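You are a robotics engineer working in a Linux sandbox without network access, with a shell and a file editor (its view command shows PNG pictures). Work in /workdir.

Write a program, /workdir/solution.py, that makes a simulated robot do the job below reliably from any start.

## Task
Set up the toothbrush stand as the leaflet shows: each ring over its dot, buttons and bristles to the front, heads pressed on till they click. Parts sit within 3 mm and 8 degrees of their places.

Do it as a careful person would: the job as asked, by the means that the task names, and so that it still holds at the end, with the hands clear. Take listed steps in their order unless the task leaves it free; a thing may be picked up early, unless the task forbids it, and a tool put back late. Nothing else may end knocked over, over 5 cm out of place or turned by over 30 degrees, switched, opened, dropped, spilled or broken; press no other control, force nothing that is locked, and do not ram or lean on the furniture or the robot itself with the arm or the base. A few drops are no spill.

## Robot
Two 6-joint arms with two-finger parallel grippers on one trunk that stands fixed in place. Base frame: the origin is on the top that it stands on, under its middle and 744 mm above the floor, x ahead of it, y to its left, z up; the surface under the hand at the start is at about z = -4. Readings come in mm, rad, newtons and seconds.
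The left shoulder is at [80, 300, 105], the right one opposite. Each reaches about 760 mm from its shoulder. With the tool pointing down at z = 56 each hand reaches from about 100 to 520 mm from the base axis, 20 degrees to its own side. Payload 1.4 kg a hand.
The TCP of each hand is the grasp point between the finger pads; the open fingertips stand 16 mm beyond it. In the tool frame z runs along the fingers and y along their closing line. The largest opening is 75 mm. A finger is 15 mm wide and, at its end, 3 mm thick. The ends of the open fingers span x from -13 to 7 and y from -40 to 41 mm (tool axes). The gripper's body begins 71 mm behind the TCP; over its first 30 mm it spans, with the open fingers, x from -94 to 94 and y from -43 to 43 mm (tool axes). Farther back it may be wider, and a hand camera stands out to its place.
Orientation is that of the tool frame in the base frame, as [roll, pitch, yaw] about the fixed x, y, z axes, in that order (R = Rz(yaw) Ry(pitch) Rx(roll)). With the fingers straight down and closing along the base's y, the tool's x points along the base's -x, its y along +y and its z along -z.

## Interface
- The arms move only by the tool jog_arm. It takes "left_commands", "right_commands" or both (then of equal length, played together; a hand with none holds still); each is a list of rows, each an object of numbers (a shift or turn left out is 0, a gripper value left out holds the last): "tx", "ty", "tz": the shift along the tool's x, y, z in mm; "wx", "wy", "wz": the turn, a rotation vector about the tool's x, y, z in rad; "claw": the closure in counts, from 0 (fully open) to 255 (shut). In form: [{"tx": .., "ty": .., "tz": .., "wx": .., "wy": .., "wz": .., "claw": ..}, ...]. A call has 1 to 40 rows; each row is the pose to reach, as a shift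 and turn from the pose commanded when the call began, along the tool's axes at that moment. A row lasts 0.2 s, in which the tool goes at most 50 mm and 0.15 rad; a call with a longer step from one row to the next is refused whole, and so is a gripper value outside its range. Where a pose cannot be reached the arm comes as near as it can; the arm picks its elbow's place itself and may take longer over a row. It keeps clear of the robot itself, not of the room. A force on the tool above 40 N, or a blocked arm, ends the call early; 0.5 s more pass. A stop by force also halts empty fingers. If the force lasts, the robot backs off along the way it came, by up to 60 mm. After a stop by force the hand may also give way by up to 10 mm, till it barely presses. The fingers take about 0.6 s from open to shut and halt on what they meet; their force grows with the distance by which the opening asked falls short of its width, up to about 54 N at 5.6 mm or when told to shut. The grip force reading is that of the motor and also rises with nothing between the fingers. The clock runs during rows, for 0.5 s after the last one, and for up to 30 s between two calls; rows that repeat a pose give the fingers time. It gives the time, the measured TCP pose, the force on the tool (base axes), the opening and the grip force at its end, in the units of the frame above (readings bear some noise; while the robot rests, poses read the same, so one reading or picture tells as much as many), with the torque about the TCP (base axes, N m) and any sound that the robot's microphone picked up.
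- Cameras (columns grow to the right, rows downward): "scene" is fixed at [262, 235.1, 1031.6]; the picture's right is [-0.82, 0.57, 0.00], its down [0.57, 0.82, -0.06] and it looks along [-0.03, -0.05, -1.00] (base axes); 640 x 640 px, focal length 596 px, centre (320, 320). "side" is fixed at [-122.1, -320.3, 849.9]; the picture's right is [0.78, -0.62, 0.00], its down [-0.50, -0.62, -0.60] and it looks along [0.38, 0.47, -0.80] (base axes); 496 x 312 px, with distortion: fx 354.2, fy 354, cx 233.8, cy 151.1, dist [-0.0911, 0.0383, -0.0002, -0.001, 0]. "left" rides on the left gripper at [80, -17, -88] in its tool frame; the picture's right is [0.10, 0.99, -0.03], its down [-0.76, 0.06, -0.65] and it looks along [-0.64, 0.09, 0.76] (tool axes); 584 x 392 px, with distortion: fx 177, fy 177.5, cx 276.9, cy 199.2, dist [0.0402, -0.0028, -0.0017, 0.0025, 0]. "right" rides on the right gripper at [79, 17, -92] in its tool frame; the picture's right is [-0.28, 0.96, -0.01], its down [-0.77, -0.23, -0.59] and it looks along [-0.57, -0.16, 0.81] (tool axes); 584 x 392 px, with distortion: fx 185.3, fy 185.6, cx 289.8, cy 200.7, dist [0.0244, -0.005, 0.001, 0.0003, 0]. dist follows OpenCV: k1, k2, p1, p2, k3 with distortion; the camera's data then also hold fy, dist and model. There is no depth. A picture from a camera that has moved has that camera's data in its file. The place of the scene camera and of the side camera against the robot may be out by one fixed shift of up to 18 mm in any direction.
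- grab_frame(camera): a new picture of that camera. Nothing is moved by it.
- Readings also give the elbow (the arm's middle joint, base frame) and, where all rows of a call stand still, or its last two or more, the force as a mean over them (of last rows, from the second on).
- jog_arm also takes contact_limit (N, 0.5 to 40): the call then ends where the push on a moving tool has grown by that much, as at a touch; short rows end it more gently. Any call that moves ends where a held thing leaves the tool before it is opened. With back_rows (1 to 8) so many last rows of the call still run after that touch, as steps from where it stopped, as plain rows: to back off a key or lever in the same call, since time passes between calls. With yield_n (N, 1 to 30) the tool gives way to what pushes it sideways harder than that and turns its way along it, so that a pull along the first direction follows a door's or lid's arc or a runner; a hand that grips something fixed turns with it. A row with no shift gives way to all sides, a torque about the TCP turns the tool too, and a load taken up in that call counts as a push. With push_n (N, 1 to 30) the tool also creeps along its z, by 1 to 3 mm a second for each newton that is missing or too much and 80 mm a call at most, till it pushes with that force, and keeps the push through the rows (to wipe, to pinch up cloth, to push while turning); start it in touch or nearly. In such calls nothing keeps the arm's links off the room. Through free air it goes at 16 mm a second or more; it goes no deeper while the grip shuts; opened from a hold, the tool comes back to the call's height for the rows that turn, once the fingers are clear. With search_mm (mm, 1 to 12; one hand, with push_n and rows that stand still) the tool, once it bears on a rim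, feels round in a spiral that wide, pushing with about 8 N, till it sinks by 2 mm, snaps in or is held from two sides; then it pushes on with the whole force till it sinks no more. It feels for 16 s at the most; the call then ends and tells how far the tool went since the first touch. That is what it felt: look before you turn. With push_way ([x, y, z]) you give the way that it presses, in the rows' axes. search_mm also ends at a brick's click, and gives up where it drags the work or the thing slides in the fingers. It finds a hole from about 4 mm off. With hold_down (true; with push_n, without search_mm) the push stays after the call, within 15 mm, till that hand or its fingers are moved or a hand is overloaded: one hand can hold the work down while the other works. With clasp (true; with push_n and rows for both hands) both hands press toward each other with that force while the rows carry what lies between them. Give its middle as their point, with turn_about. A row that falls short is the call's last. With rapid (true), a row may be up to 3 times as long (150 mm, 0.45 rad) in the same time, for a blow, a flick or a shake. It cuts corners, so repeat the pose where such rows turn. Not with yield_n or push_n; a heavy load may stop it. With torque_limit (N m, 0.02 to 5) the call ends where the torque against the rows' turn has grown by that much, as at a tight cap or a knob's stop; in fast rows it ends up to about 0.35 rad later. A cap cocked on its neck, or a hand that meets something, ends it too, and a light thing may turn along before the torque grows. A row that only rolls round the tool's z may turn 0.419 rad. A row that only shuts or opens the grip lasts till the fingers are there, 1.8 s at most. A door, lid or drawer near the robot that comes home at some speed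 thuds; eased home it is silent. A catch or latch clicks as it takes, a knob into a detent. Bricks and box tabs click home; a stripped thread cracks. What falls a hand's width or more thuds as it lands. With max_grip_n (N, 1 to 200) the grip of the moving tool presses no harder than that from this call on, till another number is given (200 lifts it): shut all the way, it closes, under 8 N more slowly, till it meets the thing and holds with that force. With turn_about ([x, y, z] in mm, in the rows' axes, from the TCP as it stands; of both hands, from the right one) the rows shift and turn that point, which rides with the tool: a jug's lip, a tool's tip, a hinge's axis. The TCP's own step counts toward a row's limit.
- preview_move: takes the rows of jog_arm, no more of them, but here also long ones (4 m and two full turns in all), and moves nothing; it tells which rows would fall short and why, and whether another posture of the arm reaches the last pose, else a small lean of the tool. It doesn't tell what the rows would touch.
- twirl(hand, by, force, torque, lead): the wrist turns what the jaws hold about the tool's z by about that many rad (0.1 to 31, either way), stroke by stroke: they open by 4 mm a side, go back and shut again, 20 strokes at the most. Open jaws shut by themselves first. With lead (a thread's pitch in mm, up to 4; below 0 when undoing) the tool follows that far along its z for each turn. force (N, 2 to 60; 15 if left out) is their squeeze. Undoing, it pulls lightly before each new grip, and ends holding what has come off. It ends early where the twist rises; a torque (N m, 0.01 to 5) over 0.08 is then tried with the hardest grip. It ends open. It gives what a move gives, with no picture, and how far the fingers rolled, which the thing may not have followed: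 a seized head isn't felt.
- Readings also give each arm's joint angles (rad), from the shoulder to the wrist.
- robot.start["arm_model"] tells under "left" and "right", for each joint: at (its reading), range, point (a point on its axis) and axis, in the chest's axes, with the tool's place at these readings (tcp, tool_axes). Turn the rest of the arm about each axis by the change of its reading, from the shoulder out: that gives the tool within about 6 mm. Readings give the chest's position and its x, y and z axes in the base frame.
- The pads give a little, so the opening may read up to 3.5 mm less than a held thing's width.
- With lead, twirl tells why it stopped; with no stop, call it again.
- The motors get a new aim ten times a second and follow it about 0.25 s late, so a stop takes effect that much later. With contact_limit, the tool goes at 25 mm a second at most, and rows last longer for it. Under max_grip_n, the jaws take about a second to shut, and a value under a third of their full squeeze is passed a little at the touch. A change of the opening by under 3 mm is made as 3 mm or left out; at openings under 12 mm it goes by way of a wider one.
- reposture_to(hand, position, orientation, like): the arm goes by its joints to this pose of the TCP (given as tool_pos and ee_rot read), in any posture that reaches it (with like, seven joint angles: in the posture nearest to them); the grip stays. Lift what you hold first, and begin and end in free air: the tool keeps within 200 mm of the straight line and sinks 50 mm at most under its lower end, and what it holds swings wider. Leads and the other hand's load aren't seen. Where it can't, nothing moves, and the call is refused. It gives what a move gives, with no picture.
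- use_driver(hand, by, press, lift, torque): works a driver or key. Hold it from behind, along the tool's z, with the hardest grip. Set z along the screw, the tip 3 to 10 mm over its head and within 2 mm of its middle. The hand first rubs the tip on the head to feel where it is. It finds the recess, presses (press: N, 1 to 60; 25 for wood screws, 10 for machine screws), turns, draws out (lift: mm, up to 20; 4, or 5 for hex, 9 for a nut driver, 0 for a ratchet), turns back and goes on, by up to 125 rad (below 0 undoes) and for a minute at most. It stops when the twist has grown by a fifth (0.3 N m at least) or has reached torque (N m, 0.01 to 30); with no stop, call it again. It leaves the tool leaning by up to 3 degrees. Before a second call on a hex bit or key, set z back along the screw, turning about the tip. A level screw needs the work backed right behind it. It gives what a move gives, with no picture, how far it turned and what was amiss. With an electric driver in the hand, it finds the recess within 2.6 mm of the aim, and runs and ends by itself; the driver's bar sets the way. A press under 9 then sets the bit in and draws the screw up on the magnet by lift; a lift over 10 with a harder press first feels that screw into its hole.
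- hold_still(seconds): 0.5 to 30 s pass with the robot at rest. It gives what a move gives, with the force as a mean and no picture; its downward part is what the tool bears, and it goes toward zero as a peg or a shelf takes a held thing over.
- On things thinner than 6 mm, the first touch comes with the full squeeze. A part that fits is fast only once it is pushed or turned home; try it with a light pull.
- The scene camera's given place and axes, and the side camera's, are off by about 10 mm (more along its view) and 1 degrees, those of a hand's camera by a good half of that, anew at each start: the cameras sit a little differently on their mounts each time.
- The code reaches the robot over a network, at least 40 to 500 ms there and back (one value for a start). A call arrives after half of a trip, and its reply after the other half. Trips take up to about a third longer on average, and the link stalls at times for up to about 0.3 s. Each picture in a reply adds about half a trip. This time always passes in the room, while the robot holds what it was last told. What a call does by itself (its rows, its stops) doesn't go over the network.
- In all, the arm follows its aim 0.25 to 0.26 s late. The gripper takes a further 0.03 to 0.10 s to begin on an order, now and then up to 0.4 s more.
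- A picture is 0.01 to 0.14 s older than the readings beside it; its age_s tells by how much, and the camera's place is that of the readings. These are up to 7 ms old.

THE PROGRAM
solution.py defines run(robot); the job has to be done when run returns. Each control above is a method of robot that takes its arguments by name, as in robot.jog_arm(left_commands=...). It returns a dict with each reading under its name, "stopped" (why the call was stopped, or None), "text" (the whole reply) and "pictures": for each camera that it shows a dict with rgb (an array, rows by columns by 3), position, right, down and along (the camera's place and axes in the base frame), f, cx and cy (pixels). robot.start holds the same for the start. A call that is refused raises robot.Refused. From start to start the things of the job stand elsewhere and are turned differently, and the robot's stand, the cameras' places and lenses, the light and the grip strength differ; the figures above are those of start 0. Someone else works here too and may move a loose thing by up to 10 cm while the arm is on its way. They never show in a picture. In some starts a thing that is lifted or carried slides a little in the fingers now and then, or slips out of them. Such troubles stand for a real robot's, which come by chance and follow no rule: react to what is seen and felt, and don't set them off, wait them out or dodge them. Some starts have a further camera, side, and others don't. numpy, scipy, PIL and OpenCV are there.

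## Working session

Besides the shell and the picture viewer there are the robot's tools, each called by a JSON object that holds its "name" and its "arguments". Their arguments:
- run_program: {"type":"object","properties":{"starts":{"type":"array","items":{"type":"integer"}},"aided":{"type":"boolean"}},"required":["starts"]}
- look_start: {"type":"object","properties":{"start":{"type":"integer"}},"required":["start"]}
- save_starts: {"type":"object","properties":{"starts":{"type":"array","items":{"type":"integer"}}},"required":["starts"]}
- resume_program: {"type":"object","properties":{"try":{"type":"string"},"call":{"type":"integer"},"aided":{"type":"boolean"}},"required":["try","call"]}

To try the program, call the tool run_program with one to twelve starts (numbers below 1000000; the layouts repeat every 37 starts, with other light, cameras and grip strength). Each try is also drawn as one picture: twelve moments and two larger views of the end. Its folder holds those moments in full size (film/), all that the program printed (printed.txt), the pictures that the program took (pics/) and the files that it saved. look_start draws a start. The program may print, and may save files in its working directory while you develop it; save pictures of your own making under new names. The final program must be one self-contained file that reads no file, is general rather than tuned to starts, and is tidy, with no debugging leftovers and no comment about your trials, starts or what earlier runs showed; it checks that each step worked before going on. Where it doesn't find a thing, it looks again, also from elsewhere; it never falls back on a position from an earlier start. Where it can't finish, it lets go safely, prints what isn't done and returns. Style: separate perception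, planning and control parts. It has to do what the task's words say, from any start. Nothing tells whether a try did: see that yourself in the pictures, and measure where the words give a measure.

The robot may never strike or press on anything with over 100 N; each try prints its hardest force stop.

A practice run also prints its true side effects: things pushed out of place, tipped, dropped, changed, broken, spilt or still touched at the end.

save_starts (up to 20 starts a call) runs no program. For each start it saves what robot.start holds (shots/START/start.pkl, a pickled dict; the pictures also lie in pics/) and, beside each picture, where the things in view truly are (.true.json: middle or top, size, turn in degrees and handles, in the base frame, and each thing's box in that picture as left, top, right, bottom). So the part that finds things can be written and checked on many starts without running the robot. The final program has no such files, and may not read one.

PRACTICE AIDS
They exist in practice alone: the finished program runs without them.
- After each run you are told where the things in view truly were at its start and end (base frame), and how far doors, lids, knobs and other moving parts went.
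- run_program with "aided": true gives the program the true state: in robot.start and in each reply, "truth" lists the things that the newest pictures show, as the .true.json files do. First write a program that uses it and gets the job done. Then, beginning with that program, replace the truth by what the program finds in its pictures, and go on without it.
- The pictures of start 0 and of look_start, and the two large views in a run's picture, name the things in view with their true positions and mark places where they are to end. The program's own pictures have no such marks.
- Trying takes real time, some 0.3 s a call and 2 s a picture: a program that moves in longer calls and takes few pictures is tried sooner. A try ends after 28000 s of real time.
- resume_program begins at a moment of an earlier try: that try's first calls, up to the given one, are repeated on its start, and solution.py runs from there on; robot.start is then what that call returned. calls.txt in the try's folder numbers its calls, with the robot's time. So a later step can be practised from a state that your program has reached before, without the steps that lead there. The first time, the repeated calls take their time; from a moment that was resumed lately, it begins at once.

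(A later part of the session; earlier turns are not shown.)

{"name": "run_program", "arguments": {"starts": [54,63,29,37,38,39,40,41,42,44], "aided": true}}

```text
start 54: the program ran to its end; ended at 1443 s after 639 calls; force stops 0; side effects: none; picture: runs/031_start54/film.png
truly, at the start (base frame, mm): toothbrush handle middle [164.0, 502.0, 81.0], turned 130.0 degrees; pink ring middle [352.0, 402.0, 10.0], turned -121.0 degrees; brush cover middle [219.0, -154.0, 19.0], turned -38.0 degrees; toothbrush handle middle [237.0, 513.0, 81.0], turned -114.0 degrees; teal ring middle [202.0, 407.0, 10.0], turned 133.0 degrees; brush cover middle [370.0, -125.0, 19.0], turned 46.0 degrees; toothbrush handle middle [311.0, 523.0, 81.0], turned -89.0 degrees; yellow ring middle [247.0, 400.0, 10.0], turned 21.0 degrees; brush cover middle [363.0, 51.0, 19.0], turned -150.0 degrees; mint rinsing cup middle [432.0, 222.0, 44.0], turned -23.0 degrees; mint rinsing cup middle [459.0, 71.0, 44.0], turned -20.0 degrees; brush head middle [251.0, -100.0, 42.0], turned -115.0 degrees; brush head middle [326.0, -82.0, 42.0], turned -162.0 degrees; brush head middle [373.0, -100.0, 42.0], turned -84.0 degrees; blue pyjama shorts middle [375.0, -336.0, 30.0], its own corners (two of the hem, then the upper outer ends) [[371.0, -385.0, -2.0], [488.0, -362.0, -2.0], [486.0, -252.0, 1.0], [334.0, -248.0, 0.0]], the middle of its top edge [448.0, -304.0, -2.0], 19% lying open; toothbrush work board middle [418.0, 225.0, 8.0], turned -82.0 degrees
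truly, at the end (base frame, mm): toothbrush handle middle [264.0, 203.0, 99.0], turned -83.0 degrees; pink ring middle [256.0, 258.0, 151.0], turned -115.0 degrees; brush cover middle [270.0, 149.0, 217.0], turned -46.0 degrees; toothbrush handle middle [256.0, 257.0, 99.0], turned -81.0 degrees; teal ring middle [264.0, 203.0, 151.0], turned 155.0 degrees; brush cover middle [262.0, 202.0, 217.0], turned 116.0 degrees; toothbrush handle middle [272.0, 149.0, 99.0], turned -81.0 degrees; yellow ring middle [272.0, 148.0, 151.0], turned -8.0 degrees; brush cover middle [254.0, 257.0, 217.0], turned 173.0 degrees; mint rinsing cup middle [235.0, 325.0, 62.0], turned 105.0 degrees; mint rinsing cup middle [270.0, 79.0, 62.0], turned -34.0 degrees; brush head middle [254.0, 257.0, 192.0], turned -82.0 degrees; brush head middle [262.0, 202.0, 192.0], turned -85.0 degrees; brush head middle [270.0, 149.0, 192.0], turned -80.0 degrees; blue pyjama shorts middle [375.0, -336.0, 30.0], its own corners (two of the hem, then the upper outer ends) [[371.0, -385.0, -2.0], [488.0, -362.0, -2.0], [486.0, -252.0, 1.0], [334.0, -248.0, 0.0]], the middle of its top edge [448.0, -304.0, -2.0], 19% lying open; green coupling middle [163.0, 624.0, 14.0], turned -69.0 degrees
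[117] white handle (middle): the white handle seems to have been moved
[639] The toothbrush stand is set up.
calls 639 cpu 159 real 1724 mem 329

start 63: the program ran to its end; ended at 1606 s after 722 calls; force stops 0; side effects: none; picture: runs/031_start63/film.png
truly, at the start (base frame, mm): toothbrush handle middle [206.0, 474.0, 76.0], turned -128.0 degrees; pink ring middle [192.0, 365.0, 7.0], turned 73.0 degrees; brush cover middle [234.0, -162.0, 16.0], turned 69.0 degrees; toothbrush handle middle [278.0, 473.0, 76.0], turned -105.0 degrees; teal ring middle [336.0, 369.0, 7.0], turned 173.0 degrees; brush cover middle [157.0, 42.0, 16.0], turned -113.0 degrees; toothbrush handle middle [349.0, 471.0, 76.0], turned -3.0 degrees; yellow ring middle [283.0, 396.0, 7.0], turned -179.0 degrees; brush cover middle [426.0, 80.0, 16.0], turned -166.0 degrees; mint rinsing cup middle [388.0, 131.0, 40.0], turned -56.0 degrees; mint rinsing cup middle [343.0, 31.0, 40.0], turned -10.0 degrees; brush head middle [199.0, -105.0, 38.0], turned -104.0 degrees; brush head middle [263.0, -129.0, 38.0], turned -103.0 degrees; brush head middle [333.0, -143.0, 38.0], turned -95.0 degrees; toothbrush work board middle [405.0, 169.0, 5.0], turned -91.0 degrees; blue pyjama shorts middle [271.0, -378.0, 27.0], its own corners (two of the hem, then the upper outer ends) [[259.0, -425.0, -5.0], [378.0, -422.0, -5.0], [394.0, -313.0, -2.0], [245.0, -284.0, -3.0]], the middle of its top edge [348.0, -358.0, -5.0], 19% lying open
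truly, at the end (base frame, mm): toothbrush handle middle [255.0, 225.0, 93.0], turned -92.0 degrees; pink ring middle [255.0, 225.0, 143.0], turned 126.0 degrees; brush cover middle [252.0, 172.0, 208.0], turned 157.0 degrees; toothbrush handle middle [254.0, 172.0, 93.0], turned -92.0 degrees; teal ring middle [254.0, 172.0, 143.0], turned 80.0 degrees; brush cover middle [254.0, 225.0, 208.0], turned -93.0 degrees; toothbrush handle middle [253.0, 118.0, 93.0], turned -92.0 degrees; yellow ring middle [252.0, 119.0, 143.0], turned 79.0 degrees; brush cover middle [251.0, 119.0, 208.0], turned 180.0 degrees; mint rinsing cup middle [245.0, 292.0, 57.0], turned -25.0 degrees; mint rinsing cup middle [239.0, 52.0, 57.0], turned 4.0 degrees; brush head middle [254.0, 225.0, 183.0], turned -91.0 degrees; brush head middle [252.0, 172.0, 183.0], turned -86.0 degrees; brush head middle [251.0, 118.0, 183.0], turned -89.0 degrees; blue pyjama shorts middle [271.0, -378.0, 27.0], its own corners (two of the hem, then the upper outer ends) [[259.0, -425.0, -5.0], [378.0, -422.0, -5.0], [394.0, -313.0, -2.0], [245.0, -284.0, -3.0]], the middle of its top edge [348.0, -358.0, -5.0], 19% lying open; green coupling middle [229.0, 655.0, 11.0], turned -99.0 degrees
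[195] yellow ring (right): the left arm was stopped: stopped in row 8 (left hand): the held thing left the tool; the commanded pose is n
[382] white head (middle): the white head is not where it should be
[459] white head (right): the right arm was stopped: stopped in row 11 (right hand): the held thing left the tool; the commanded pose is
[722] The toothbrush stand is set up.
calls 722 cpu 206 real 1947 mem 314

start 29: the program ran to its end; ended at 1337 s after 628 calls; force stops 0; side effects: none; picture: runs/031_start29/film.png
truly, at the start (base frame, mm): toothbrush handle middle [283.0, 199.0, 78.0], turned -53.0 degrees; pink ring middle [364.0, 83.0, 6.0], turned -5.0 degrees; brush cover middle [248.0, -522.0, 7.0], turned 141.0 degrees; toothbrush handle middle [357.0, 188.0, 78.0], turned 119.0 degrees; teal ring middle [437.0, 85.0, 6.0], turned -151.0 degrees; brush cover middle [208.0, -401.0, 16.0], turned 114.0 degrees; toothbrush handle middle [431.0, 178.0, 78.0], turned 55.0 degrees; yellow ring middle [257.0, 133.0, 6.0], turned 0.0 degrees; brush cover middle [383.0, -286.0, 16.0], turned -109.0 degrees; mint rinsing cup middle [495.0, 97.0, 41.0], turned 18.0 degrees; mint rinsing cup middle [460.0, -399.0, 41.0], turned 79.0 degrees; brush head middle [172.0, -415.0, 39.0], turned -78.0 degrees; brush head middle [269.0, -408.0, 39.0], turned -50.0 degrees; brush head middle [347.0, -426.0, 39.0], turned -87.0 degrees; orange coupling middle [378.0, 352.0, 10.0], turned -108.0 degrees; pink coupling middle [434.0, 405.0, 10.0], turned -108.0 degrees
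truly, at the end (base frame, mm): toothbrush handle middle [287.0, -172.0, 96.0], turned -98.0 degrees; pink ring middle [303.0, -63.0, 148.0], turned -14.0 degrees; brush cover middle [292.0, -118.0, 215.0], turned -88.0 degrees; toothbrush handle middle [295.0, -118.0, 96.0], turned -99.0 degrees; teal ring middle [295.0, -118.0, 148.0], turned -162.0 degrees; brush cover middle [285.0, -173.0, 215.0], turned 90.0 degrees; toothbrush handle middle [302.0, -63.0, 96.0], turned -99.0 degrees; yellow ring middle [287.0, -173.0, 148.0], turned -44.0 degrees; brush cover middle [300.0, -63.0, 215.0], turned -64.0 degrees; mint rinsing cup middle [300.0, 6.0, 59.0], turned -43.0 degrees; mint rinsing cup middle [264.0, -239.0, 59.0], turned 154.0 degrees; brush head middle [285.0, -172.0, 189.0], turned -99.0 degrees; brush head middle [301.0, -63.0, 189.0], turned -98.0 degrees; brush head middle [293.0, -117.0, 189.0], turned -99.0 degrees; blue pyjama shorts middle [249.0, -666.0, 26.0], its own corners (two of the hem, then the upper outer ends) [[232.0, -712.0, -6.0], [350.0, -723.0, -6.0], [379.0, -617.0, -2.0], [235.0, -570.0, -4.0]], the middle of its top edge [328.0, -656.0, -6.0], 19% lying open; green coupling middle [285.0, 366.0, 10.0], turned -108.0 degrees
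[628] The toothbrush stand is set up.
calls 628 cpu 137 real 1615 mem 336

start 37: the program ran to its end; ended at 1421 s after 667 calls; force stops 0; side effects: none; picture: runs/031_start37/film.png
truly, at the start (base frame, mm): toothbrush handle middle [272.0, 417.0, 82.0], turned -67.0 degrees; pink ring middle [331.0, 289.0, 10.0], turned 130.0 degrees; brush cover middle [227.0, -256.0, 19.0], turned -1.0 degrees; toothbrush handle middle [347.0, 407.0, 82.0], turned 136.0 degrees; teal ring middle [409.0, 319.0, 10.0], turned 122.0 degrees; brush cover middle [120.0, 17.0, 10.0], turned 54.0 degrees; toothbrush handle middle [421.0, 398.0, 82.0], turned -140.0 degrees; yellow ring middle [255.0, 346.0, 10.0], turned 53.0 degrees; brush cover middle [430.0, -11.0, 19.0], turned -177.0 degrees; mint rinsing cup middle [422.0, 142.0, 44.0], turned -120.0 degrees; mint rinsing cup middle [438.0, -122.0, 44.0], turned -122.0 degrees; brush head middle [211.0, -206.0, 42.0], turned -93.0 degrees; brush head middle [265.0, -234.0, 42.0], turned -170.0 degrees; brush head middle [355.0, -205.0, 42.0], turned -164.0 degrees; blue pyjama shorts middle [254.0, -452.0, 29.0], its own corners (two of the hem, then the upper outer ends) [[238.0, -498.0, -3.0], [356.0, -507.0, -3.0], [383.0, -401.0, 1.0], [238.0, -356.0, -1.0]], the middle of its top edge [333.0, -440.0, -3.0], 19% lying open; toothbrush work board middle [446.0, 77.0, 8.0], turned -97.0 degrees
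truly, at the end (base frame, mm): toothbrush handle middle [281.0, 42.0, 100.0], turned -97.0 degrees; pink ring middle [296.0, 152.0, 152.0], turned -172.0 degrees; brush cover middle [286.0, 98.0, 220.0], turned 127.0 degrees; toothbrush handle middle [289.0, 97.0, 100.0], turned -97.0 degrees; teal ring middle [289.0, 97.0, 152.0], turned 85.0 degrees; brush cover middle [294.0, 153.0, 220.0], turned 143.0 degrees; toothbrush handle middle [296.0, 153.0, 100.0], turned -97.0 degrees; yellow ring middle [281.0, 42.0, 152.0], turned 75.0 degrees; brush cover middle [280.0, 42.0, 220.0], turned -147.0 degrees; mint rinsing cup middle [293.0, 224.0, 62.0], turned -142.0 degrees; mint rinsing cup middle [261.0, -27.0, 62.0], turned -76.0 degrees; brush head middle [280.0, 42.0, 194.0], turned -97.0 degrees; brush head middle [288.0, 97.0, 194.0], turned -97.0 degrees; brush head middle [294.0, 153.0, 194.0], turned -97.0 degrees; blue pyjama shorts middle [254.0, -452.0, 29.0], its own corners (two of the hem, then the upper outer ends) [[238.0, -498.0, -3.0], [356.0, -507.0, -3.0], [383.0, -401.0, 1.0], [238.0, -356.0, -1.0]], the middle of its top edge [333.0, -440.0, -3.0], 19% lying open; green coupling middle [273.0, 581.0, 13.0], turned -107.0 degrees
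[397] white head (right): the right arm was stopped: stopped in row 10 (right hand): the held thing left the tool; the commanded pose is
[667] The toothbrush stand is set up.
calls 667 cpu 163 real 1697 mem 329

start 38: the program ran to its end; ended at 1481 s after 704 calls; force stops 0; side effects: none; picture: runs/031_start38/film.png
truly, at the start (base frame, mm): toothbrush handle middle [136.0, 474.0, 78.0], turned 79.0 degrees; pink ring middle [232.0, 404.0, 8.0], turned 146.0 degrees; brush cover middle [126.0, -64.0, 8.0], turned -10.0 degrees; toothbrush handle middle [206.0, 492.0, 78.0], turned -111.0 degrees; teal ring middle [150.0, 363.0, 8.0], turned 141.0 degrees; brush cover middle [245.0, -196.0, 8.0], turned -86.0 degrees; toothbrush handle middle [276.0, 510.0, 78.0], turned 144.0 degrees; yellow ring middle [298.0, 402.0, 8.0], turned -159.0 degrees; brush cover middle [465.0, 46.0, 17.0], turned 176.0 degrees; mint rinsing cup middle [393.0, 217.0, 41.0], turned -118.0 degrees; mint rinsing cup middle [416.0, 148.0, 41.0], turned 122.0 degrees; brush head middle [277.0, -100.0, 39.0], turned -120.0 degrees; brush head middle [364.0, -77.0, 39.0], turned -99.0 degrees; brush head middle [429.0, -63.0, 39.0], turned -61.0 degrees; blue pyjama shorts middle [430.0, -331.0, 28.0], its own corners (two of the hem, then the upper outer ends) [[432.0, -379.0, -4.0], [545.0, -344.0, -4.0], [531.0, -235.0, 0.0], [380.0, -247.0, -2.0]], the middle of its top edge [499.0, -291.0, -4.0], 19% lying open; toothbrush work board middle [412.0, 232.0, 6.0], turned -76.0 degrees
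truly, at the end (base frame, mm): toothbrush handle middle [278.0, 143.0, 95.0], turned -76.0 degrees; pink ring middle [252.0, 246.0, 146.0], turned -178.0 degrees; brush cover middle [250.0, 245.0, 210.0], turned 102.0 degrees; toothbrush handle middle [251.0, 246.0, 95.0], turned -77.0 degrees; teal ring middle [265.0, 194.0, 146.0], turned -105.0 degrees; brush cover middle [276.0, 143.0, 210.0], turned 34.0 degrees; toothbrush handle middle [264.0, 194.0, 95.0], turned -75.0 degrees; yellow ring middle [278.0, 142.0, 146.0], turned -138.0 degrees; brush cover middle [263.0, 194.0, 210.0], turned 80.0 degrees; mint rinsing cup middle [223.0, 308.0, 59.0], turned -141.0 degrees; mint rinsing cup middle [284.0, 75.0, 59.0], turned 115.0 degrees; brush head middle [250.0, 245.0, 185.0], turned -75.0 degrees; brush head middle [263.0, 193.0, 185.0], turned -74.0 degrees; brush head middle [277.0, 142.0, 185.0], turned -77.0 degrees; green coupling middle [65.0, 636.0, 12.0], turned -85.0 degrees; blue pyjama shorts middle [429.0, -331.0, 26.0], its own corners (two of the hem, then the upper outer ends) [[432.0, -379.0, -4.0], [545.0, -344.0, -4.0], [531.0, -235.0, -1.0], [380.0, -248.0, -2.0]], the middle of its top edge [499.0, -290.0, -4.0], 19% lying open
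[543] blue cover (middle): the blue cover seems to have been moved
[704] The toothbrush stand is set up.
calls 704 cpu 142 real 1768 mem 325

start 39: the program ran to its end; ended at 1306 s after 638 calls; force stops 0; side effects: none; picture: runs/031_start39/film.png
truly, at the start (base frame, mm): toothbrush handle middle [315.0, 372.0, 73.0], turned -168.0 degrees; pink ring middle [341.0, 267.0, 4.0], turned -19.0 degrees; brush cover middle [138.0, -93.0, 5.0], turned -30.0 degrees; toothbrush handle middle [386.0, 359.0, 73.0], turned -128.0 degrees; teal ring middle [290.0, 309.0, 4.0], turned 9.0 degrees; brush cover middle [328.0, -155.0, 13.0], turned -136.0 degrees; toothbrush handle middle [456.0, 346.0, 73.0], turned 137.0 degrees; yellow ring middle [456.0, 255.0, 4.0], turned 163.0 degrees; brush cover middle [369.0, -123.0, 13.0], turned 20.0 degrees; mint rinsing cup middle [498.0, 136.0, 37.0], turned -112.0 degrees; mint rinsing cup middle [431.0, -50.0, 37.0], turned 59.0 degrees; brush head middle [210.0, -201.0, 35.0], turned -146.0 degrees; brush head middle [286.0, -207.0, 35.0], turned -127.0 degrees; brush head middle [354.0, -256.0, 35.0], turned -107.0 degrees; blue pyjama shorts middle [245.0, -479.0, 24.0], its own corners (two of the hem, then the upper outer ends) [[226.0, -524.0, -8.0], [344.0, -540.0, -7.0], [377.0, -435.0, -4.0], [234.0, -383.0, -6.0]], the middle of its top edge [324.0, -472.0, -7.0], 19% lying open; toothbrush stand middle [304.0, 68.0, 19.0], turned -100.0 degrees
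truly, at the end (base frame, mm): toothbrush handle middle [315.0, 65.0, 91.0], turned -100.0 degrees; pink ring middle [325.0, 119.0, 141.0], turned 45.0 degrees; brush cover middle [324.0, 119.0, 205.0], turned 66.0 degrees; toothbrush handle middle [305.0, 13.0, 91.0], turned -100.0 degrees; teal ring middle [315.0, 66.0, 141.0], turned -107.0 degrees; brush cover middle [313.0, 67.0, 205.0], turned -131.0 degrees; toothbrush handle middle [325.0, 118.0, 91.0], turned -99.0 degrees; yellow ring middle [306.0, 14.0, 141.0], turned 124.0 degrees; brush cover middle [303.0, 13.0, 205.0], turned 77.0 degrees; mint rinsing cup middle [326.0, 186.0, 54.0], turned -167.0 degrees; mint rinsing cup middle [282.0, -50.0, 54.0], turned 101.0 degrees; brush head middle [314.0, 66.0, 180.0], turned -101.0 degrees; brush head middle [324.0, 118.0, 180.0], turned -100.0 degrees; brush head middle [304.0, 14.0, 180.0], turned -98.0 degrees; blue pyjama shorts middle [245.0, -479.0, 24.0], its own corners (two of the hem, then the upper outer ends) [[226.0, -524.0, -8.0], [344.0, -540.0, -7.0], [377.0, -435.0, -4.0], [234.0, -383.0, -6.0]], the middle of its top edge [324.0, -472.0, -7.0], 19% lying open; green coupling middle [317.0, 551.0, 8.0], turned -110.0 degrees
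[638] The toothbrush stand is set up.
calls 638 cpu 131 real 1552 mem 328

start 40: the program ran to its end; ended at 1648 s after 709 calls; force stops 0; side effects: none; picture: runs/031_start40/film.png
truly, at the start (base frame, mm): toothbrush handle middle [333.0, 419.0, 84.0], turned 61.0 degrees; pink ring middle [456.0, 266.0, 12.0], turned 169.0 degrees; brush cover middle [127.0, 36.0, 13.0], turned -157.0 degrees; toothbrush handle middle [406.0, 405.0, 84.0], turned -29.0 degrees; teal ring middle [323.0, 343.0, 12.0], turned 54.0 degrees; brush cover middle [373.0, -145.0, 22.0], turned 144.0 degrees; toothbrush handle middle [479.0, 392.0, 84.0], turned -12.0 degrees; yellow ring middle [363.0, 315.0, 12.0], turned 145.0 degrees; brush cover middle [415.0, -102.0, 22.0], turned 93.0 degrees; mint rinsing cup middle [202.0, 328.0, 23.0], turned 125.0 degrees; mint rinsing cup middle [431.0, -2.0, 47.0], turned 5.0 degrees; brush head middle [234.0, -204.0, 44.0], turned -117.0 degrees; brush head middle [318.0, -203.0, 44.0], turned -86.0 degrees; brush head middle [375.0, -228.0, 44.0], turned -112.0 degrees; blue pyjama shorts middle [266.0, -444.0, 32.0], its own corners (two of the hem, then the upper outer ends) [[247.0, -489.0, 0.0], [364.0, -505.0, 0.0], [397.0, -400.0, 3.0], [255.0, -348.0, 2.0]], the middle of its top edge [345.0, -437.0, 0.0], 19% lying open; toothbrush stand middle [321.0, 104.0, 28.0], turned -100.0 degrees
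truly, at the end (base frame, mm): toothbrush handle middle [342.0, 156.0, 102.0], turned -100.0 degrees; pink ring middle [342.0, 156.0, 154.0], turned -127.0 degrees; brush cover middle [340.0, 156.0, 220.0], turned -100.0 degrees; toothbrush handle middle [322.0, 47.0, 102.0], turned -102.0 degrees; teal ring middle [332.0, 101.0, 154.0], turned 66.0 degrees; brush cover middle [330.0, 102.0, 220.0], turned -151.0 degrees; toothbrush handle middle [332.0, 101.0, 102.0], turned -99.0 degrees; yellow ring middle [323.0, 47.0, 154.0], turned 131.0 degrees; brush cover middle [320.0, 48.0, 220.0], turned 134.0 degrees; mint rinsing cup middle [343.0, 227.0, 64.0], turned -100.0 degrees; mint rinsing cup middle [299.0, -19.0, 64.0], turned 39.0 degrees; brush head middle [331.0, 102.0, 195.0], turned -101.0 degrees; brush head middle [340.0, 156.0, 195.0], turned -101.0 degrees; brush head middle [321.0, 48.0, 195.0], turned -100.0 degrees; blue pyjama shorts middle [266.0, -444.0, 32.0], its own corners (two of the hem, then the upper outer ends) [[247.0, -489.0, 0.0], [364.0, -505.0, 0.0], [397.0, -400.0, 3.0], [255.0, -348.0, 2.0]], the middle of its top edge [345.0, -437.0, 0.0], 19% lying open; green coupling middle [341.0, 586.0, 16.0], turned -110.0 degrees
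[299] pink ring (left): the left arm was stopped: stopped in row 4 (left hand): the held thing left the tool; the commanded pose is now 
[709] The toothbrush stand is set up.
calls 709 cpu 168 real 1918 mem 324

start 41: the program ran to its end; ended at 1198 s after 643 calls; force stops 0; side effects: none; picture: runs/031_start41/film.png
truly, at the start (base frame, mm): toothbrush handle middle [269.0, 348.0, 79.0], turned -47.0 degrees; pink ring middle [311.0, 244.0, 12.0], turned 162.0 degrees; brush cover middle [-6.0, -128.0, 12.0], turned 7.0 degrees; toothbrush handle middle [338.0, 337.0, 79.0], turned -31.0 degrees; teal ring middle [266.0, 244.0, 12.0], turned 25.0 degrees; brush cover middle [118.0, -29.0, 12.0], turned -53.0 degrees; toothbrush handle middle [406.0, 326.0, 79.0], turned 91.0 degrees; yellow ring middle [416.0, 235.0, 12.0], turned -95.0 degrees; brush cover middle [337.0, -186.0, 21.0], turned -1.0 degrees; mint rinsing cup middle [369.0, -6.0, 44.0], turned 26.0 degrees; mint rinsing cup middle [435.0, -179.0, 44.0], turned -173.0 degrees; brush head middle [179.0, -204.0, 42.0], turned -66.0 degrees; brush head middle [262.0, -225.0, 42.0], turned -54.0 degrees; brush head middle [316.0, -220.0, 42.0], turned -44.0 degrees; toothbrush stand middle [265.0, 53.0, 26.0], turned -99.0 degrees; toothbrush work board middle [420.0, 29.0, 10.0], turned -99.0 degrees
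truly, at the end (base frame, mm): toothbrush handle middle [267.0, 0.0, 96.0], turned -98.0 degrees; pink ring middle [284.0, 103.0, 144.0], turned -154.0 degrees; brush cover middle [275.0, 53.0, 207.0], turned -122.0 degrees; toothbrush handle middle [276.0, 52.0, 96.0], turned -99.0 degrees; teal ring middle [276.0, 53.0, 144.0], turned 67.0 degrees; brush cover middle [266.0, 1.0, 206.0], turned -115.0 degrees; toothbrush handle middle [284.0, 103.0, 96.0], turned -99.0 degrees; yellow ring middle [267.0, 1.0, 144.0], turned -141.0 degrees; brush cover middle [282.0, 104.0, 207.0], turned 88.0 degrees; mint rinsing cup middle [283.0, 169.0, 61.0], turned 39.0 degrees; mint rinsing cup middle [248.0, -61.0, 61.0], turned -129.0 degrees; brush head middle [283.0, 103.0, 183.0], turned -99.0 degrees; brush head middle [266.0, 0.0, 183.0], turned -99.0 degrees; brush head middle [275.0, 52.0, 183.0], turned -100.0 degrees; blue pyjama shorts middle [213.0, -494.0, 32.0], its own corners (two of the hem, then the upper outer ends) [[195.0, -540.0, 1.0], [313.0, -553.0, 1.0], [343.0, -447.0, 4.0], [200.0, -398.0, 3.0]], the middle of its top edge [292.0, -485.0, 1.0], 19% lying open; green coupling middle [259.0, 597.0, 17.0], turned -113.0 degrees
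[643] The toothbrush stand is set up.
calls 643 cpu 133 real 1471 mem 325

start 42: the simulator could not run this start; take another

start 44: the program ran to its end; ended at 1492 s after 656 calls; force stops 0; side effects: none; picture: runs/031_start44/film.png
truly, at the start (base frame, mm): toothbrush handle middle [159.0, 451.0, 82.0], turned 153.0 degrees; pink ring middle [237.0, 386.0, 10.0], turned -162.0 degrees; brush cover middle [221.0, -205.0, 20.0], turned -95.0 degrees; toothbrush handle middle [233.0, 458.0, 82.0], turned 140.0 degrees; teal ring middle [316.0, 392.0, 10.0], turned -164.0 degrees; brush cover middle [343.0, -240.0, 11.0], turned 70.0 degrees; toothbrush handle middle [306.0, 465.0, 82.0], turned -35.0 degrees; yellow ring middle [192.0, 361.0, 10.0], turned -140.0 degrees; brush cover middle [422.0, -100.0, 20.0], turned -170.0 degrees; mint rinsing cup middle [396.0, 163.0, 44.0], turned -154.0 degrees; mint rinsing cup middle [349.0, 21.0, 44.0], turned -9.0 degrees; brush head middle [230.0, -152.0, 42.0], turned -140.0 degrees; brush head middle [285.0, -146.0, 42.0], turned 2.0 degrees; brush head middle [375.0, -138.0, 42.0], turned -115.0 degrees; blue pyjama shorts middle [329.0, -397.0, 30.0], its own corners (two of the hem, then the upper outer ends) [[323.0, -445.0, -2.0], [440.0, -429.0, -2.0], [444.0, -319.0, 1.0], [293.0, -307.0, 0.0]], the middle of its top edge [403.0, -369.0, -2.0], 19% lying open; toothbrush leaflet middle [560.0, 236.0, 137.0], turned -85.0 degrees
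truly, at the end (base frame, mm): toothbrush handle middle [239.0, 202.0, 100.0], turned -85.0 degrees; pink ring middle [239.0, 201.0, 152.0], turned -134.0 degrees; brush cover middle [246.0, 143.0, 226.0], turned -56.0 degrees; toothbrush handle middle [249.0, 91.0, 100.0], turned -85.0 degrees; teal ring middle [243.0, 147.0, 152.0], turned -158.0 degrees; brush cover middle [247.0, 92.0, 218.0], turned 173.0 degrees; toothbrush handle middle [244.0, 146.0, 100.0], turned -85.0 degrees; yellow ring middle [249.0, 91.0, 152.0], turned -112.0 degrees; brush cover middle [237.0, 201.0, 218.0], turned -151.0 degrees; mint rinsing cup middle [221.0, 268.0, 62.0], turned -47.0 degrees; mint rinsing cup middle [243.0, 21.0, 62.0], turned -48.0 degrees; brush head middle [245.0, 144.0, 200.0], turned -87.0 degrees; brush head middle [247.0, 91.0, 192.0], turned -86.0 degrees; brush head middle [237.0, 202.0, 192.0], turned -85.0 degrees; blue pyjama shorts middle [329.0, -397.0, 30.0], its own corners (two of the hem, then the upper outer ends) [[323.0, -445.0, -2.0], [440.0, -429.0, -2.0], [444.0, -319.0, 1.0], [293.0, -307.0, 0.0]], the middle of its top edge [403.0, -369.0, -2.0], 19% lying open; green coupling middle [133.0, 642.0, 14.0], turned -39.0 degrees
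[330] white head (middle): the white head has slid in the fingers
[331] white head (middle): a straight move is out of the right arm's reach
[332] white head (middle): a straight move is out of the right arm's reach
[333] white head (middle): a straight move is out of the right arm's reach
[656] The toothbrush stand is set up.
calls 656 cpu 151 real 1758 mem 316
```

```bash
cd /workdir/runs && awk '$1>=300 && $1<=345' 031_start44/log.txt | cut -c1-220; echo; awk '$1>=370 && $1<=470' 031_start63/log.txt | grep -v "press\|lower" | cut -c1-200; cat ../dev/show.py
```

```text
300    press 21.00 [ 0.4 -0.4 15.9] 3.31 False
301 HEARD snap None
301    press 24.00 [ 1.4 -1.4 15.4] 4.89 True
302    press 20.00 [ 0.7 -0.7 14.7] 4.89 True
303    press 16.00 [ 0.  -0.3 13.8] 4.89 True
304    press 12.00 [-1.4 -0.2 10.9] 4.89 True
305    press 8.00 [-1.1  0.7  9.1] 4.89 True
306    press 4.00 [-1.9  1.4  6.2] 4.89 True
307    press 0.00 [-0.4  0.8  1. ] 4.89 True
313 examine white head [239 200 194] y-175 t1 s0.83 {d[ 2.1 -2.2  1.5] dy0 t1}
313    found white head [239 202 192] y-174 t0 s0.71 {d[2.5 0.5 0.4] dy1 t1}
313 verify white head (left) [-1.98 -1.69 -0.23] 0.40
319 examine white head [ 230 -153   43] y130 t0 s0.76 {d[ 0.1 -1.5  0.8] dy-0 t0}
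319    found white head [ 230 -154   44] y129 t0 s0.77 {d[-0.2 -2.3  1.8] dy-1 t0}
319 plan white head (middle) right 4.11 True
322 watch
325 at grip white head [ 230 -154   44] y129 t0 s0.76 {d[-0.1 -2.   1.5] dy-1 t0} 0.64 [0.2 0.5 0.3]
326 gripped 13.60 14.85 [-1.1 -0.6  1.1]
327 lifted None white head [ 230 -155   68] y129 t0 s0.76 {d[ 3.4  0.3 24.6] dy2 t4} 12.00
329 in hand white head [241 147 209] y-175 t1 s0.82 {d[-0.7  3.3 -2. ] dy1 t4} 0.58 0.85 0.38 True True
330 in hand white head [241 147 209] y-175 t1 s0.82 {d[-0.7  3.3 -2. ] dy1 t4} 0.86 0.86 0.37 False False
330 hover white head [241 147 209] y-175 t1 s0.76 {d[-0.8  3.1 -2. ] dy1 t4} 12.00
330    target 0.85 0.64 [-0.68  0.39 -0.58] 0.46
330 PRINT white head (middle): the white head has slid in the fingers
331 PRINT white head (middle): a straight move is out of the right arm's reach
332 PRINT white head (middle): a straight move is out of the right arm's reach
333 PRINT white head (middle): a straight move is out of the right arm's reach
340 examine white head [242 147 201] y-175 t0 s0.76 {d[-0.1  3.2 -0.8] dy1 t3}
340    found white head [243 147 192] y-177 t0 s0.43 {d[  1.    2.8 -10.4] dy-1 t3}

376 examine white head [244 -50  43] y-105 t0 s0.80 {d[21.4 16.9 34.4] dy-134 t90}
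376    found white head [229 -58  39] y-88 t13 s0.06 {d[ 6.4  8.8 30.5] dy-117 t90}
382 examine white head [244 -50  43] y-105 t0 s0.80 {d[21.4 16.9 34.4] dy-134 t90}
382    found white head [235 -57  39] y54 t0 s0.16 {d[11.7  9.9 29.9] dy25 t90}
382 PRINT white head (middle): the white head is not where it should be
387 search [244. -50.  13.]
387    guess white head [222 -67  10] y-63 t90 s0.89 {d[-1.4  0.4  1.2] dy-92 t90}
391 examine white head [222 -67  10] y-63 t90 s0.89 {d[-1.4  0.4  1.2] dy-92 t90}
391    found white head [222 -67  11] y-63 t91 s0.88 {d[-1.   0.3  1.6] dy-92 t90}
395 examine white head [ 264 -130   38] y167 t0 s0.76 {d[ 0.6 -0.5  0.4] dy-0 t0}
395    found white head [ 264 -131   38] y166 t0 s0.86 {d[ 0.7 -1.9  0.3] dy-1 t0}
395 plan white head (middle) right 4.33 True
400 watch
404 at grip white head [ 264 -130   38] y166 t0 s0.76 {d[ 0.7 -1.5  0.3] dy-1 t0} 0.92 [-0.6 -0.1  1.9]
405 gripped 12.90 14.39 [ 0.  -0.3  1.3]
406 lifted None white head [ 263 -129   63] y166 t0 s0.76 {d[-1.2  0.2  1.1] dy-5 t0} 12.90
409 in hand white head [254 177 218] y179 t1 s0.00 {d[ 2.7  1.8 11.4] dy-5 t1} 0.77 0.78 0.08 False False
409 hover white head [253 175 209] y179 t1 s0.76 {d[ 2.2 -0.1  2.2] dy-5 t1} 12.90
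409    target 0.85 0.73 [ 0.91 -0.33  0.88] -0.14
420 down white head [254 174 193] y179 t1 s0.76 {d[ 1.2 -0.1  1.5] dy-5 t1}
427 HEARD snap None
440 examine white head [256 173 184] y178 t0 s0.76 {d[3.6 1.5 0.6] dy-6 t1}
440    found white head [252 171 184] y-174 t0 s0.76 {d[0.4 0.3 0.5] dy2 t1}
440 verify white head (middle) [0.93 0.96 0.47] 7.09
444 examine white head [222 -67  10] y-63 t91 s0.89 {d[-1.1  0.4  1.5] dy-92 t90}
444    found white head [222 -67  11] y-63 t90 s0.89 {d[-0.9  0.3  2.2] dy-92 t90}
444 plan white head (right) right 7.52 False
449 watch
455 at grip white head [222 -67  11] y-63 t90 s0.89 {d[-1.   0.3  2. ] dy-92 t90} 2.92 [-0.2 -0.8  2.1]
456 gripped 12.90 14.16 [0.1 0.7 1.7]
457 lifted None white head [222 -67  33] y-63 t90 s0.89 {d[-1.   1.6  0.3] dy-91 t90} 12.60
458 HEARD None stopped in row 11 (right hand): the held thing left the tool; the commanded pose is now the measured one
459 PRINT white head (right): the right arm was stopped: stopped in row 11 (right hand): the held thing left the tool; the commanded pose is now the measured one
465 search [264. -44.  13.]
465    guess white head [251 -25  10] y104 t90 s0.83 {d[-0.5 -1.1  1. ] dy91 t90}
469 examine white head [251 -25  10] y104 t90 s0.83 {d[-0.5 -1.1  1. ] dy91 t90}
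469    found white head [251 -25  11] y104 t90 s0.86 {d[-0.5 -1.4  1.7] dy91 t90}
"show.py run label n... : overlays of the part in those snaps"
from harness import *
ims=[];L=[]; a=sys.argv; full='full' in a; ns=[int(x) for x in a[3:] if x.isdigit()]
for l,n,V,S,p,T in snaps(a[1],tuple(a[2].split(','))):
    if n in ns:
        for v in V[-2:]:
            Q=[p] if p else S.parts; pts=np.vstack([apply(q.pose,q.shape.outline(unapply(q.pose,v.eye))[0]) for q in Q])
            if full:
                im=v.rgb.copy()
                for u in v.project(pts[::3]): cv2.circle(im,(int(u[0]),int(u[1])),0,(0,255,0))
                ims.append(im[::-1,::-1])
            else: ims.append(overlay(v,pts[::2],300,25))
            L.append(f'{l} {n}')
montage(ims,min(len(ims),2 if full else 4),'a.png',1,L)
```

```bash
cd /workdir/runs && awk '$1>=340 && $1<=350' 031_start44/log.txt | cut -c1-220; sed -n 328,338p 031_start44/calls.txt | cut -c1-200; cd ../dev; python show.py 031_start44 examine 340 346 347 345 344 348
```

```text
340 examine white head [242 147 201] y-175 t0 s0.76 {d[-0.1  3.2 -0.8] dy1 t3}
340    found white head [243 147 192] y-177 t0 s0.43 {d[  1.    2.8 -10.4] dy-1 t3}
346 examine white head [242 147 201] y-175 t0 s0.76 {d[-0.1  3.2 -0.8] dy1 t3}
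346    found white head [243 143 192] y-177 t1 s0.38 {d[ 0.8 -0.8 -9.8] dy-1 t3}
346 verify white head (middle) [ 0.55  2.33 -0.43] -2.08
328 740.6 s jog_arm
329 740.8 s grab_frame
330 742.2 s grab_frame
331 745.0 s jog_arm
332 746.3 s jog_arm
333 747.6 s jog_arm
334 749.4 s jog_arm
335 750.9 s jog_arm
336 753.5 s jog_arm
337 760.8 s jog_arm
338 761.0 s grab_frame
```

View /workdir/pics/a.png

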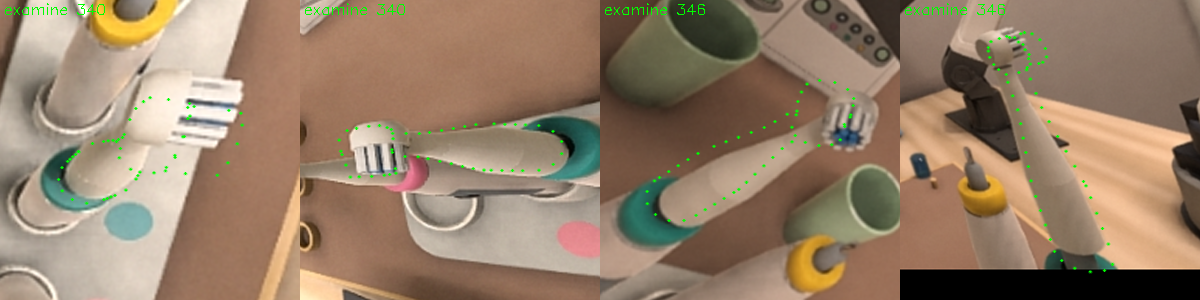

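```bash
cd /workdir && cat src/30_plan.py; sed -n 1,75p src/00_base.py | grep -n "^def " 
```

```text
# ======================================================================================
# Planning: free room, paths and viewpoints
# ======================================================================================

READY, ASIDE = np.array([0, -0.6, 1.7, 1.3, 0, 0]), np.array([1.3, -0.6, 1.7, 1.3, 0, 0])
MIRRORS = {"left": np.ones(6), "right": np.array([-1, 1, 1, 1, -1, -1])}
TOUR = np.array([(0, -0.1, 1.4, 1.3, 0, 0), (-0.4, -0.5, 1.7, 1.4, 0, 0), (-1, -0.2, 1.6, 1.3, -0.4, 0.6),
                 (-0.9, -0.3, 1.9, 1.3, -1, 1.7), (-0.4, -0.2, 1.7, 1.3, -0.6, 1.3), (-0.2, -0.4, 1.7, 1.3, -0.3, 0.9),
                 (0, -0.1, 1.45, 1.3, 0.6, 1.1), (0.2, -0.7, 1.9, 1.3, 0.9, 0.1), (-0.9, 0, 1.35, 1.2, 0, 0),
                 (-0.6, 0.2, 1.2, 1.3, 0.3, -0.8), (-0.2, -0.1, 1.7, 1.4, 0.9, -0.8), (0, -0.5, 1.95, 1.3, 0.7, -1.5),
                 (0.2, -0.2, 1.8, 1.3, 0.8, -1.8), (0.2, -0.3, 1.7, 1.3, 0.3, -0.9)])
SIDE_TOUR = np.array([(1.1, -0.6, 2.05, 1.3, 1, -1.7), (0.7, -0.1, 1.6, 1.3, 0.5, -0.8),
                      (1.5, -0.1, 1.7, 1.3, 0.7, -1.3), (1.2, -0.4, 1.7, 1.3, 0.2, -1)])


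class Terrain:
    """The heights of all that stands around, grown by several margins."""

    STEP, LOW, HIGH = 2.0, np.array([-400, -1050]), np.array([900, 1050])
    MARGINS = np.array([0, 2, 4, 6, 8, 12, 16, 22])
    TALL = 2000

    def __init__(self, scene):
        self.scene = scene
        site, ground = scene.site, level_grid(self.LOW, self.HIGH, self.STEP, 0)
        self.floor, walled, unknown = (np.float32([measure(row) for row in ground])
                                       for measure in (site.floor, site.walled, site.unknown_heights))
        at_home = (abs(ground[..., 1]) < 440) & (ground[..., 0] < 440)
        self.fixed = np.float32(np.where(walled * ~at_home, self.TALL, self.floor + unknown))
        robot = [(circle(radius, 0, around(16)), top) for radius, top in ((58, 50), (36, 105), (30, self.TALL))]
        for foot in ((60, 300, 0), (60, -300, 0)):
            robot += [(foot + circle(1, 0, around(4)) * [57, 150, 0], 5), (foot + circle(40, 0, around(16)), 120)]
        self.fixed = np.maximum(self.fixed, self.paint(robot + scene.clutter))
        self.layers = None

    def paint(self, slabs):
        heights = np.full(self.floor.shape, -self.TALL, np.float32)
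        for outline, top in sorted(slabs, key=lambda slab: slab[1]):
            cells = np.int32(16 * (outline[:, :2] - self.LOW) / self.STEP)[:, ::-1].copy()
            cv2.fillConvexPoly(heights, cv2.convexHull(cells), float(top), shift=4)
        return heights

    def with_things(self, parts, clouds=()):
        """The terrain with the stand, some parts and some convex clouds of points on it."""
        site = self.scene.site
        clouds = list(clouds) + [apply(site.pose, site.shape.creases[:, 0] - 4 * UP)]
        for spots, size in ((SOCKETS, SOCKET_SIZE), (CUP_SEATS, CUP_SEAT_SIZE)):
            clouds += list(apply(site.pose, site.scale * (spots[:, None] + circle(*size, around(16)))))
        for part in parts:
            clouds += list(apply(part.pose, part.shape.rims()))
        terrain = copy.copy(self)
        heights = np.maximum(self.fixed, self.paint([(cloud, cloud[:, 2].max() + 1) for cloud in clouds]))
        layers = []
        for margin in range(2, self.MARGINS[-1] + 1, 2):
            brush = cv2.MORPH_RECT if margin % 4 == 0 else cv2.MORPH_CROSS
            heights = cv2.dilate(heights, cv2.getStructuringElement(brush, (3, 3)))
            if margin in self.MARGINS:
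                layers.append(heights.ravel() + margin)
        terrain.layers = np.array(layers)
        return terrain

    def cells(self, points):
        index = np.clip(np.rint((points[..., :2] - np.float32(self.LOW)) / self.STEP).astype(np.int32),
                        0, np.int32(self.floor.shape) - 1)
        return index[..., 0] * self.floor.shape[1] + index[..., 1]

    def buries(self, part):
        """Whether a part would lie largely inside something else."""
        axis = apply(part.pose, part.shape.discs[:, :3])
        return (axis[:, 2] < self.fixed.ravel()[self.cells(axis)]).mean() > 0.3

    def bears(self, part):
        """Whether a part would rest on level floor, well clear of all else."""
        rims = apply(part.pose, part.shape.rims())
        return self.room(rims)[0].min() >= 16 and np.ptp(self.floor.ravel()[self.cells(rims)]) < 1

    def room(self, clouds):
        """For each cloud of points, the margin that it keeps from things and its height over the floor."""
        cells, heights = self.cells(clouds), clouds[..., 2]
        close = heights <= self.layers[-1][cells]
        passed = np.full(cells.shape, len(self.layers), np.int8)
        passed[close] = (heights[close] > self.layers[:, cells[close]]).sum(0)
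        return self.MARGINS[passed.min(1)], (heights - self.floor.ravel()[cells]).min(1)


@dataclass
class Reach:
    """What one arm can do in a terrain, with a given opening and load. The load is a cloud in the tool's frame."""
    calibration: ArmCalibration
    shape: ArmShape
    terrain: Terrain
    opening: float
    load: np.ndarray = None

    LEVERS = np.array([380, 330, 330, 220, 170, 100])
    BODY_GAP = 17.0

    @property
    def kinematics(self):
        return self.calibration.kinematics

    def room(self, joints):
        """For each posture: the margin from things, the height over the floor and the spare gap to the robot itself."""
        margins, heights, gaps = np.zeros((3, len(joints)))
        in_reach, joints = self.calibration.slack(joints) > 0, np.nan_to_num(joints)
        for first in range(0, len(joints), 200):
            batch = slice(first, first + 200)
            tools = self.calibration.tool_at(joints[batch])
            hand, links = self.shape.skin(joints[batch], tools, self.opening)
            motor = self.calibration.motor_joints(joints[batch])
            gaps[batch] = self.shape.gap_to_body(motor, unapply(tools[0], hand[0, ::5])) - self.BODY_GAP
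            load = [] if self.load is None else [apply_all(tools, self.load)]
            margins[batch], heights[batch] = self.terrain.room(np.concatenate([hand, links] + load, 1))
        return np.array([np.where(in_reach, margins, -50), heights, gaps])

    def clearance(self, joints):
        return self.room(joints).min(0)

    def strain(self, joints, push):
        """How badly the motors would run out of room in some postures, if the tool had to bear down there."""
        wound = joints - self.kinematics.bearing(joints, push) / self.kinematics.STIFFNESS
        return 0.2 * np.maximum(5 - self.room(wound)[2], 0) + 40 * np.maximum(0.04 - self.calibration.slack(wound), 0)

    def travel(self, first, second):
        return norm((first - second) * self.LEVERS)

    def detours(self, joints):
        """Postures above a posture, with the hand tipped outward as its height needs."""
        tool, outward = self.calibration.tool_at(joints), circle(1, 0, joints[0])
        moves = list(itertools.product((40, 90, 150, 220), (0, 0.3, 0.6), (0, -70))) + [(20, 0, 50), (70, 0, 70)]
        poses = [shifted(turned_about(tool[:3, 3], tip * np.cross(outward, UP)) @ tool, rise * UP + out * outward)
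                 for rise, tip, out in moves]
        return np.vstack([self.calibration.joints_for(np.array(poses)), np.r_[joints[0], READY[1:]]])

    def sidesteps(self, joints):
        """Postures all around a posture, and hardly higher."""
        steps = circle(np.array([[60], [140]]), 10, around(8)).reshape(-1, 3)
        return self.calibration.joints_for(shifted(self.calibration.tool_at(joints), steps))

    def edge_costs(self, nodes):
        """The costs of going between postures; a load is best carried low."""
        costs = self.travel(nodes[:, None], nodes) + 40
        if self.load is None:
            return costs
        heights = apply_all(self.calibration.tool_at(nodes), self.load)[..., 2].min(1).clip(0)
        return costs * (1 + (heights[:, None] + heights) / 120)

    def path(self, start, goal):
        """The cheapest chain of postures that keeps well clear; near its ends it may be as close as they are."""
        if self.calibration.slack(goal) <= 0:
            raise Trouble("the goal is out of reach")
        scattered = CHANCE.uniform([0, -0.9, 0.8, 0.4, -0.8, -1.5], [1, 0.5, 2.2, 1.45, 0.8, 1.5], (30, 6))
        scattered[:, 0] = start[0] + scattered[:, 0] * (goal[0] - start[0])
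        stops = np.vstack([*map(self.detours, (start, goal, (start + goal) / 2)), *map(self.sidesteps, (start, goal)),
                           scattered])
        stops = stops[self.calibration.slack(stops) > 0.04]
        ends = np.array([start, goal])
        least = self.room(ends) - [[3], [3], [1]]
        least[0] -= 10 * (least[0] <= -3)

        def is_clear(joints, gain):
            needed = (least[:, None] + gain * self.travel(joints[:, None], ends)).min(2)
            return (self.room(joints) >= np.minimum(needed, min(1, 5 * gain) * np.array([[22], [22], [10]]))).all(0)

        for gain in (0.2, 0.08, 0.03):
            nodes = np.vstack([ends, stops[is_clear(stops, gain)]])
            costs, checked = self.edge_costs(nodes), set()
            for _ in range(700):
                parents = dijkstra(costs, indices=1, return_predecessors=True)[1]
                if parents[0] < 0:
                    break
                chain = [0]
                while chain[-1] != 1:
                    chain.append(parents[chain[-1]])
                for a, b in (pair for pair in itertools.pairwise(chain) if pair not in checked):
                    if not is_clear(np.linspace(nodes[a], nodes[b], int(costs[a, b] / 10)), gain).all():
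                        costs[a, b] = costs[b, a] = np.inf
                        break
                    checked.add((a, b))
                else:
                    return nodes[chain[1:]]
        raise Trouble("there is no clear way for the arm")

    def viewpoint(self, lens, here, target, size, liking, lowest):
        """The best posture from which the camera sees a ball around a target, with its cost.

        The liking gives costs for offsets from the target to the camera. The hand keeps above a lowest height.
        """
        count, pick = 5000, CHANCE.uniform
        rotations = (rot_z(heading(target - self.kinematics.base) + pick(-0.7, 0.7, count))
                     @ rot_y(np.pi - pick(-0.5, 1.3, count)) @ rot_x(pick(-0.9, 0.9, count)) @ rot_z(pick(-1.9, 1.9, count)))
        distances = np.exp(pick(np.log(65), np.log(420), count))
        spots = lens.eye + lens.rays(pick(0.12, 0.88, (count, 2)) * lens.size) * distances[:, None]
        ball = size * np.vstack([np.eye(3), -np.eye(3), np.zeros(3)])
        framed = lens.shows(lens.project(spots[:, None] + ball), 8).all(1)
        tools = make_pose(rotations, target - np.einsum("nij,nj->ni", rotations, spots))
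        joints = self.calibration.joints_for(tools)
        offsets = (tools @ lens.pose)[:, :3, 3] - target
        off_centre = norm((lens.project(spots) - lens.centre) / lens.focal)
        costs = liking(offsets) + self.travel(joints, here) / 1500 + 0.25 * off_centre ** 2
        at_home = (tools[:, 2, 3] > lowest + 10) & (tools[:, 0, 3] < 530)
        order = np.flatnonzero(framed & at_home & (self.calibration.slack(joints) > 0.08))
        order = order[np.argsort(costs[order])][:400]
        steps = np.linspace((1.5 * size + 10) / distances[order], 1, 40, axis=1)
        margins, heights, gaps = self.room(joints[order])
        in_sight = self.terrain.room(target + steps[..., None] * offsets[order, None])[0] > 0
        good = (margins >= 16) & (heights > lowest) & (gaps > 10) & in_sight
        return (costs[order[good][0]], joints[order[good][0]]) if good.any() else (np.inf, None)
34:def axis_turn(axis, angle):
46:def rot_x(angle):
50:def rot_y(angle):
54:def rot_z(angle):
58:def rot_exp(vector):
62:def rot_log(matrix):
66:def make_pose(rotation=np.eye(3), position=(0, 0, 0)):
73:def invert(pose):
```

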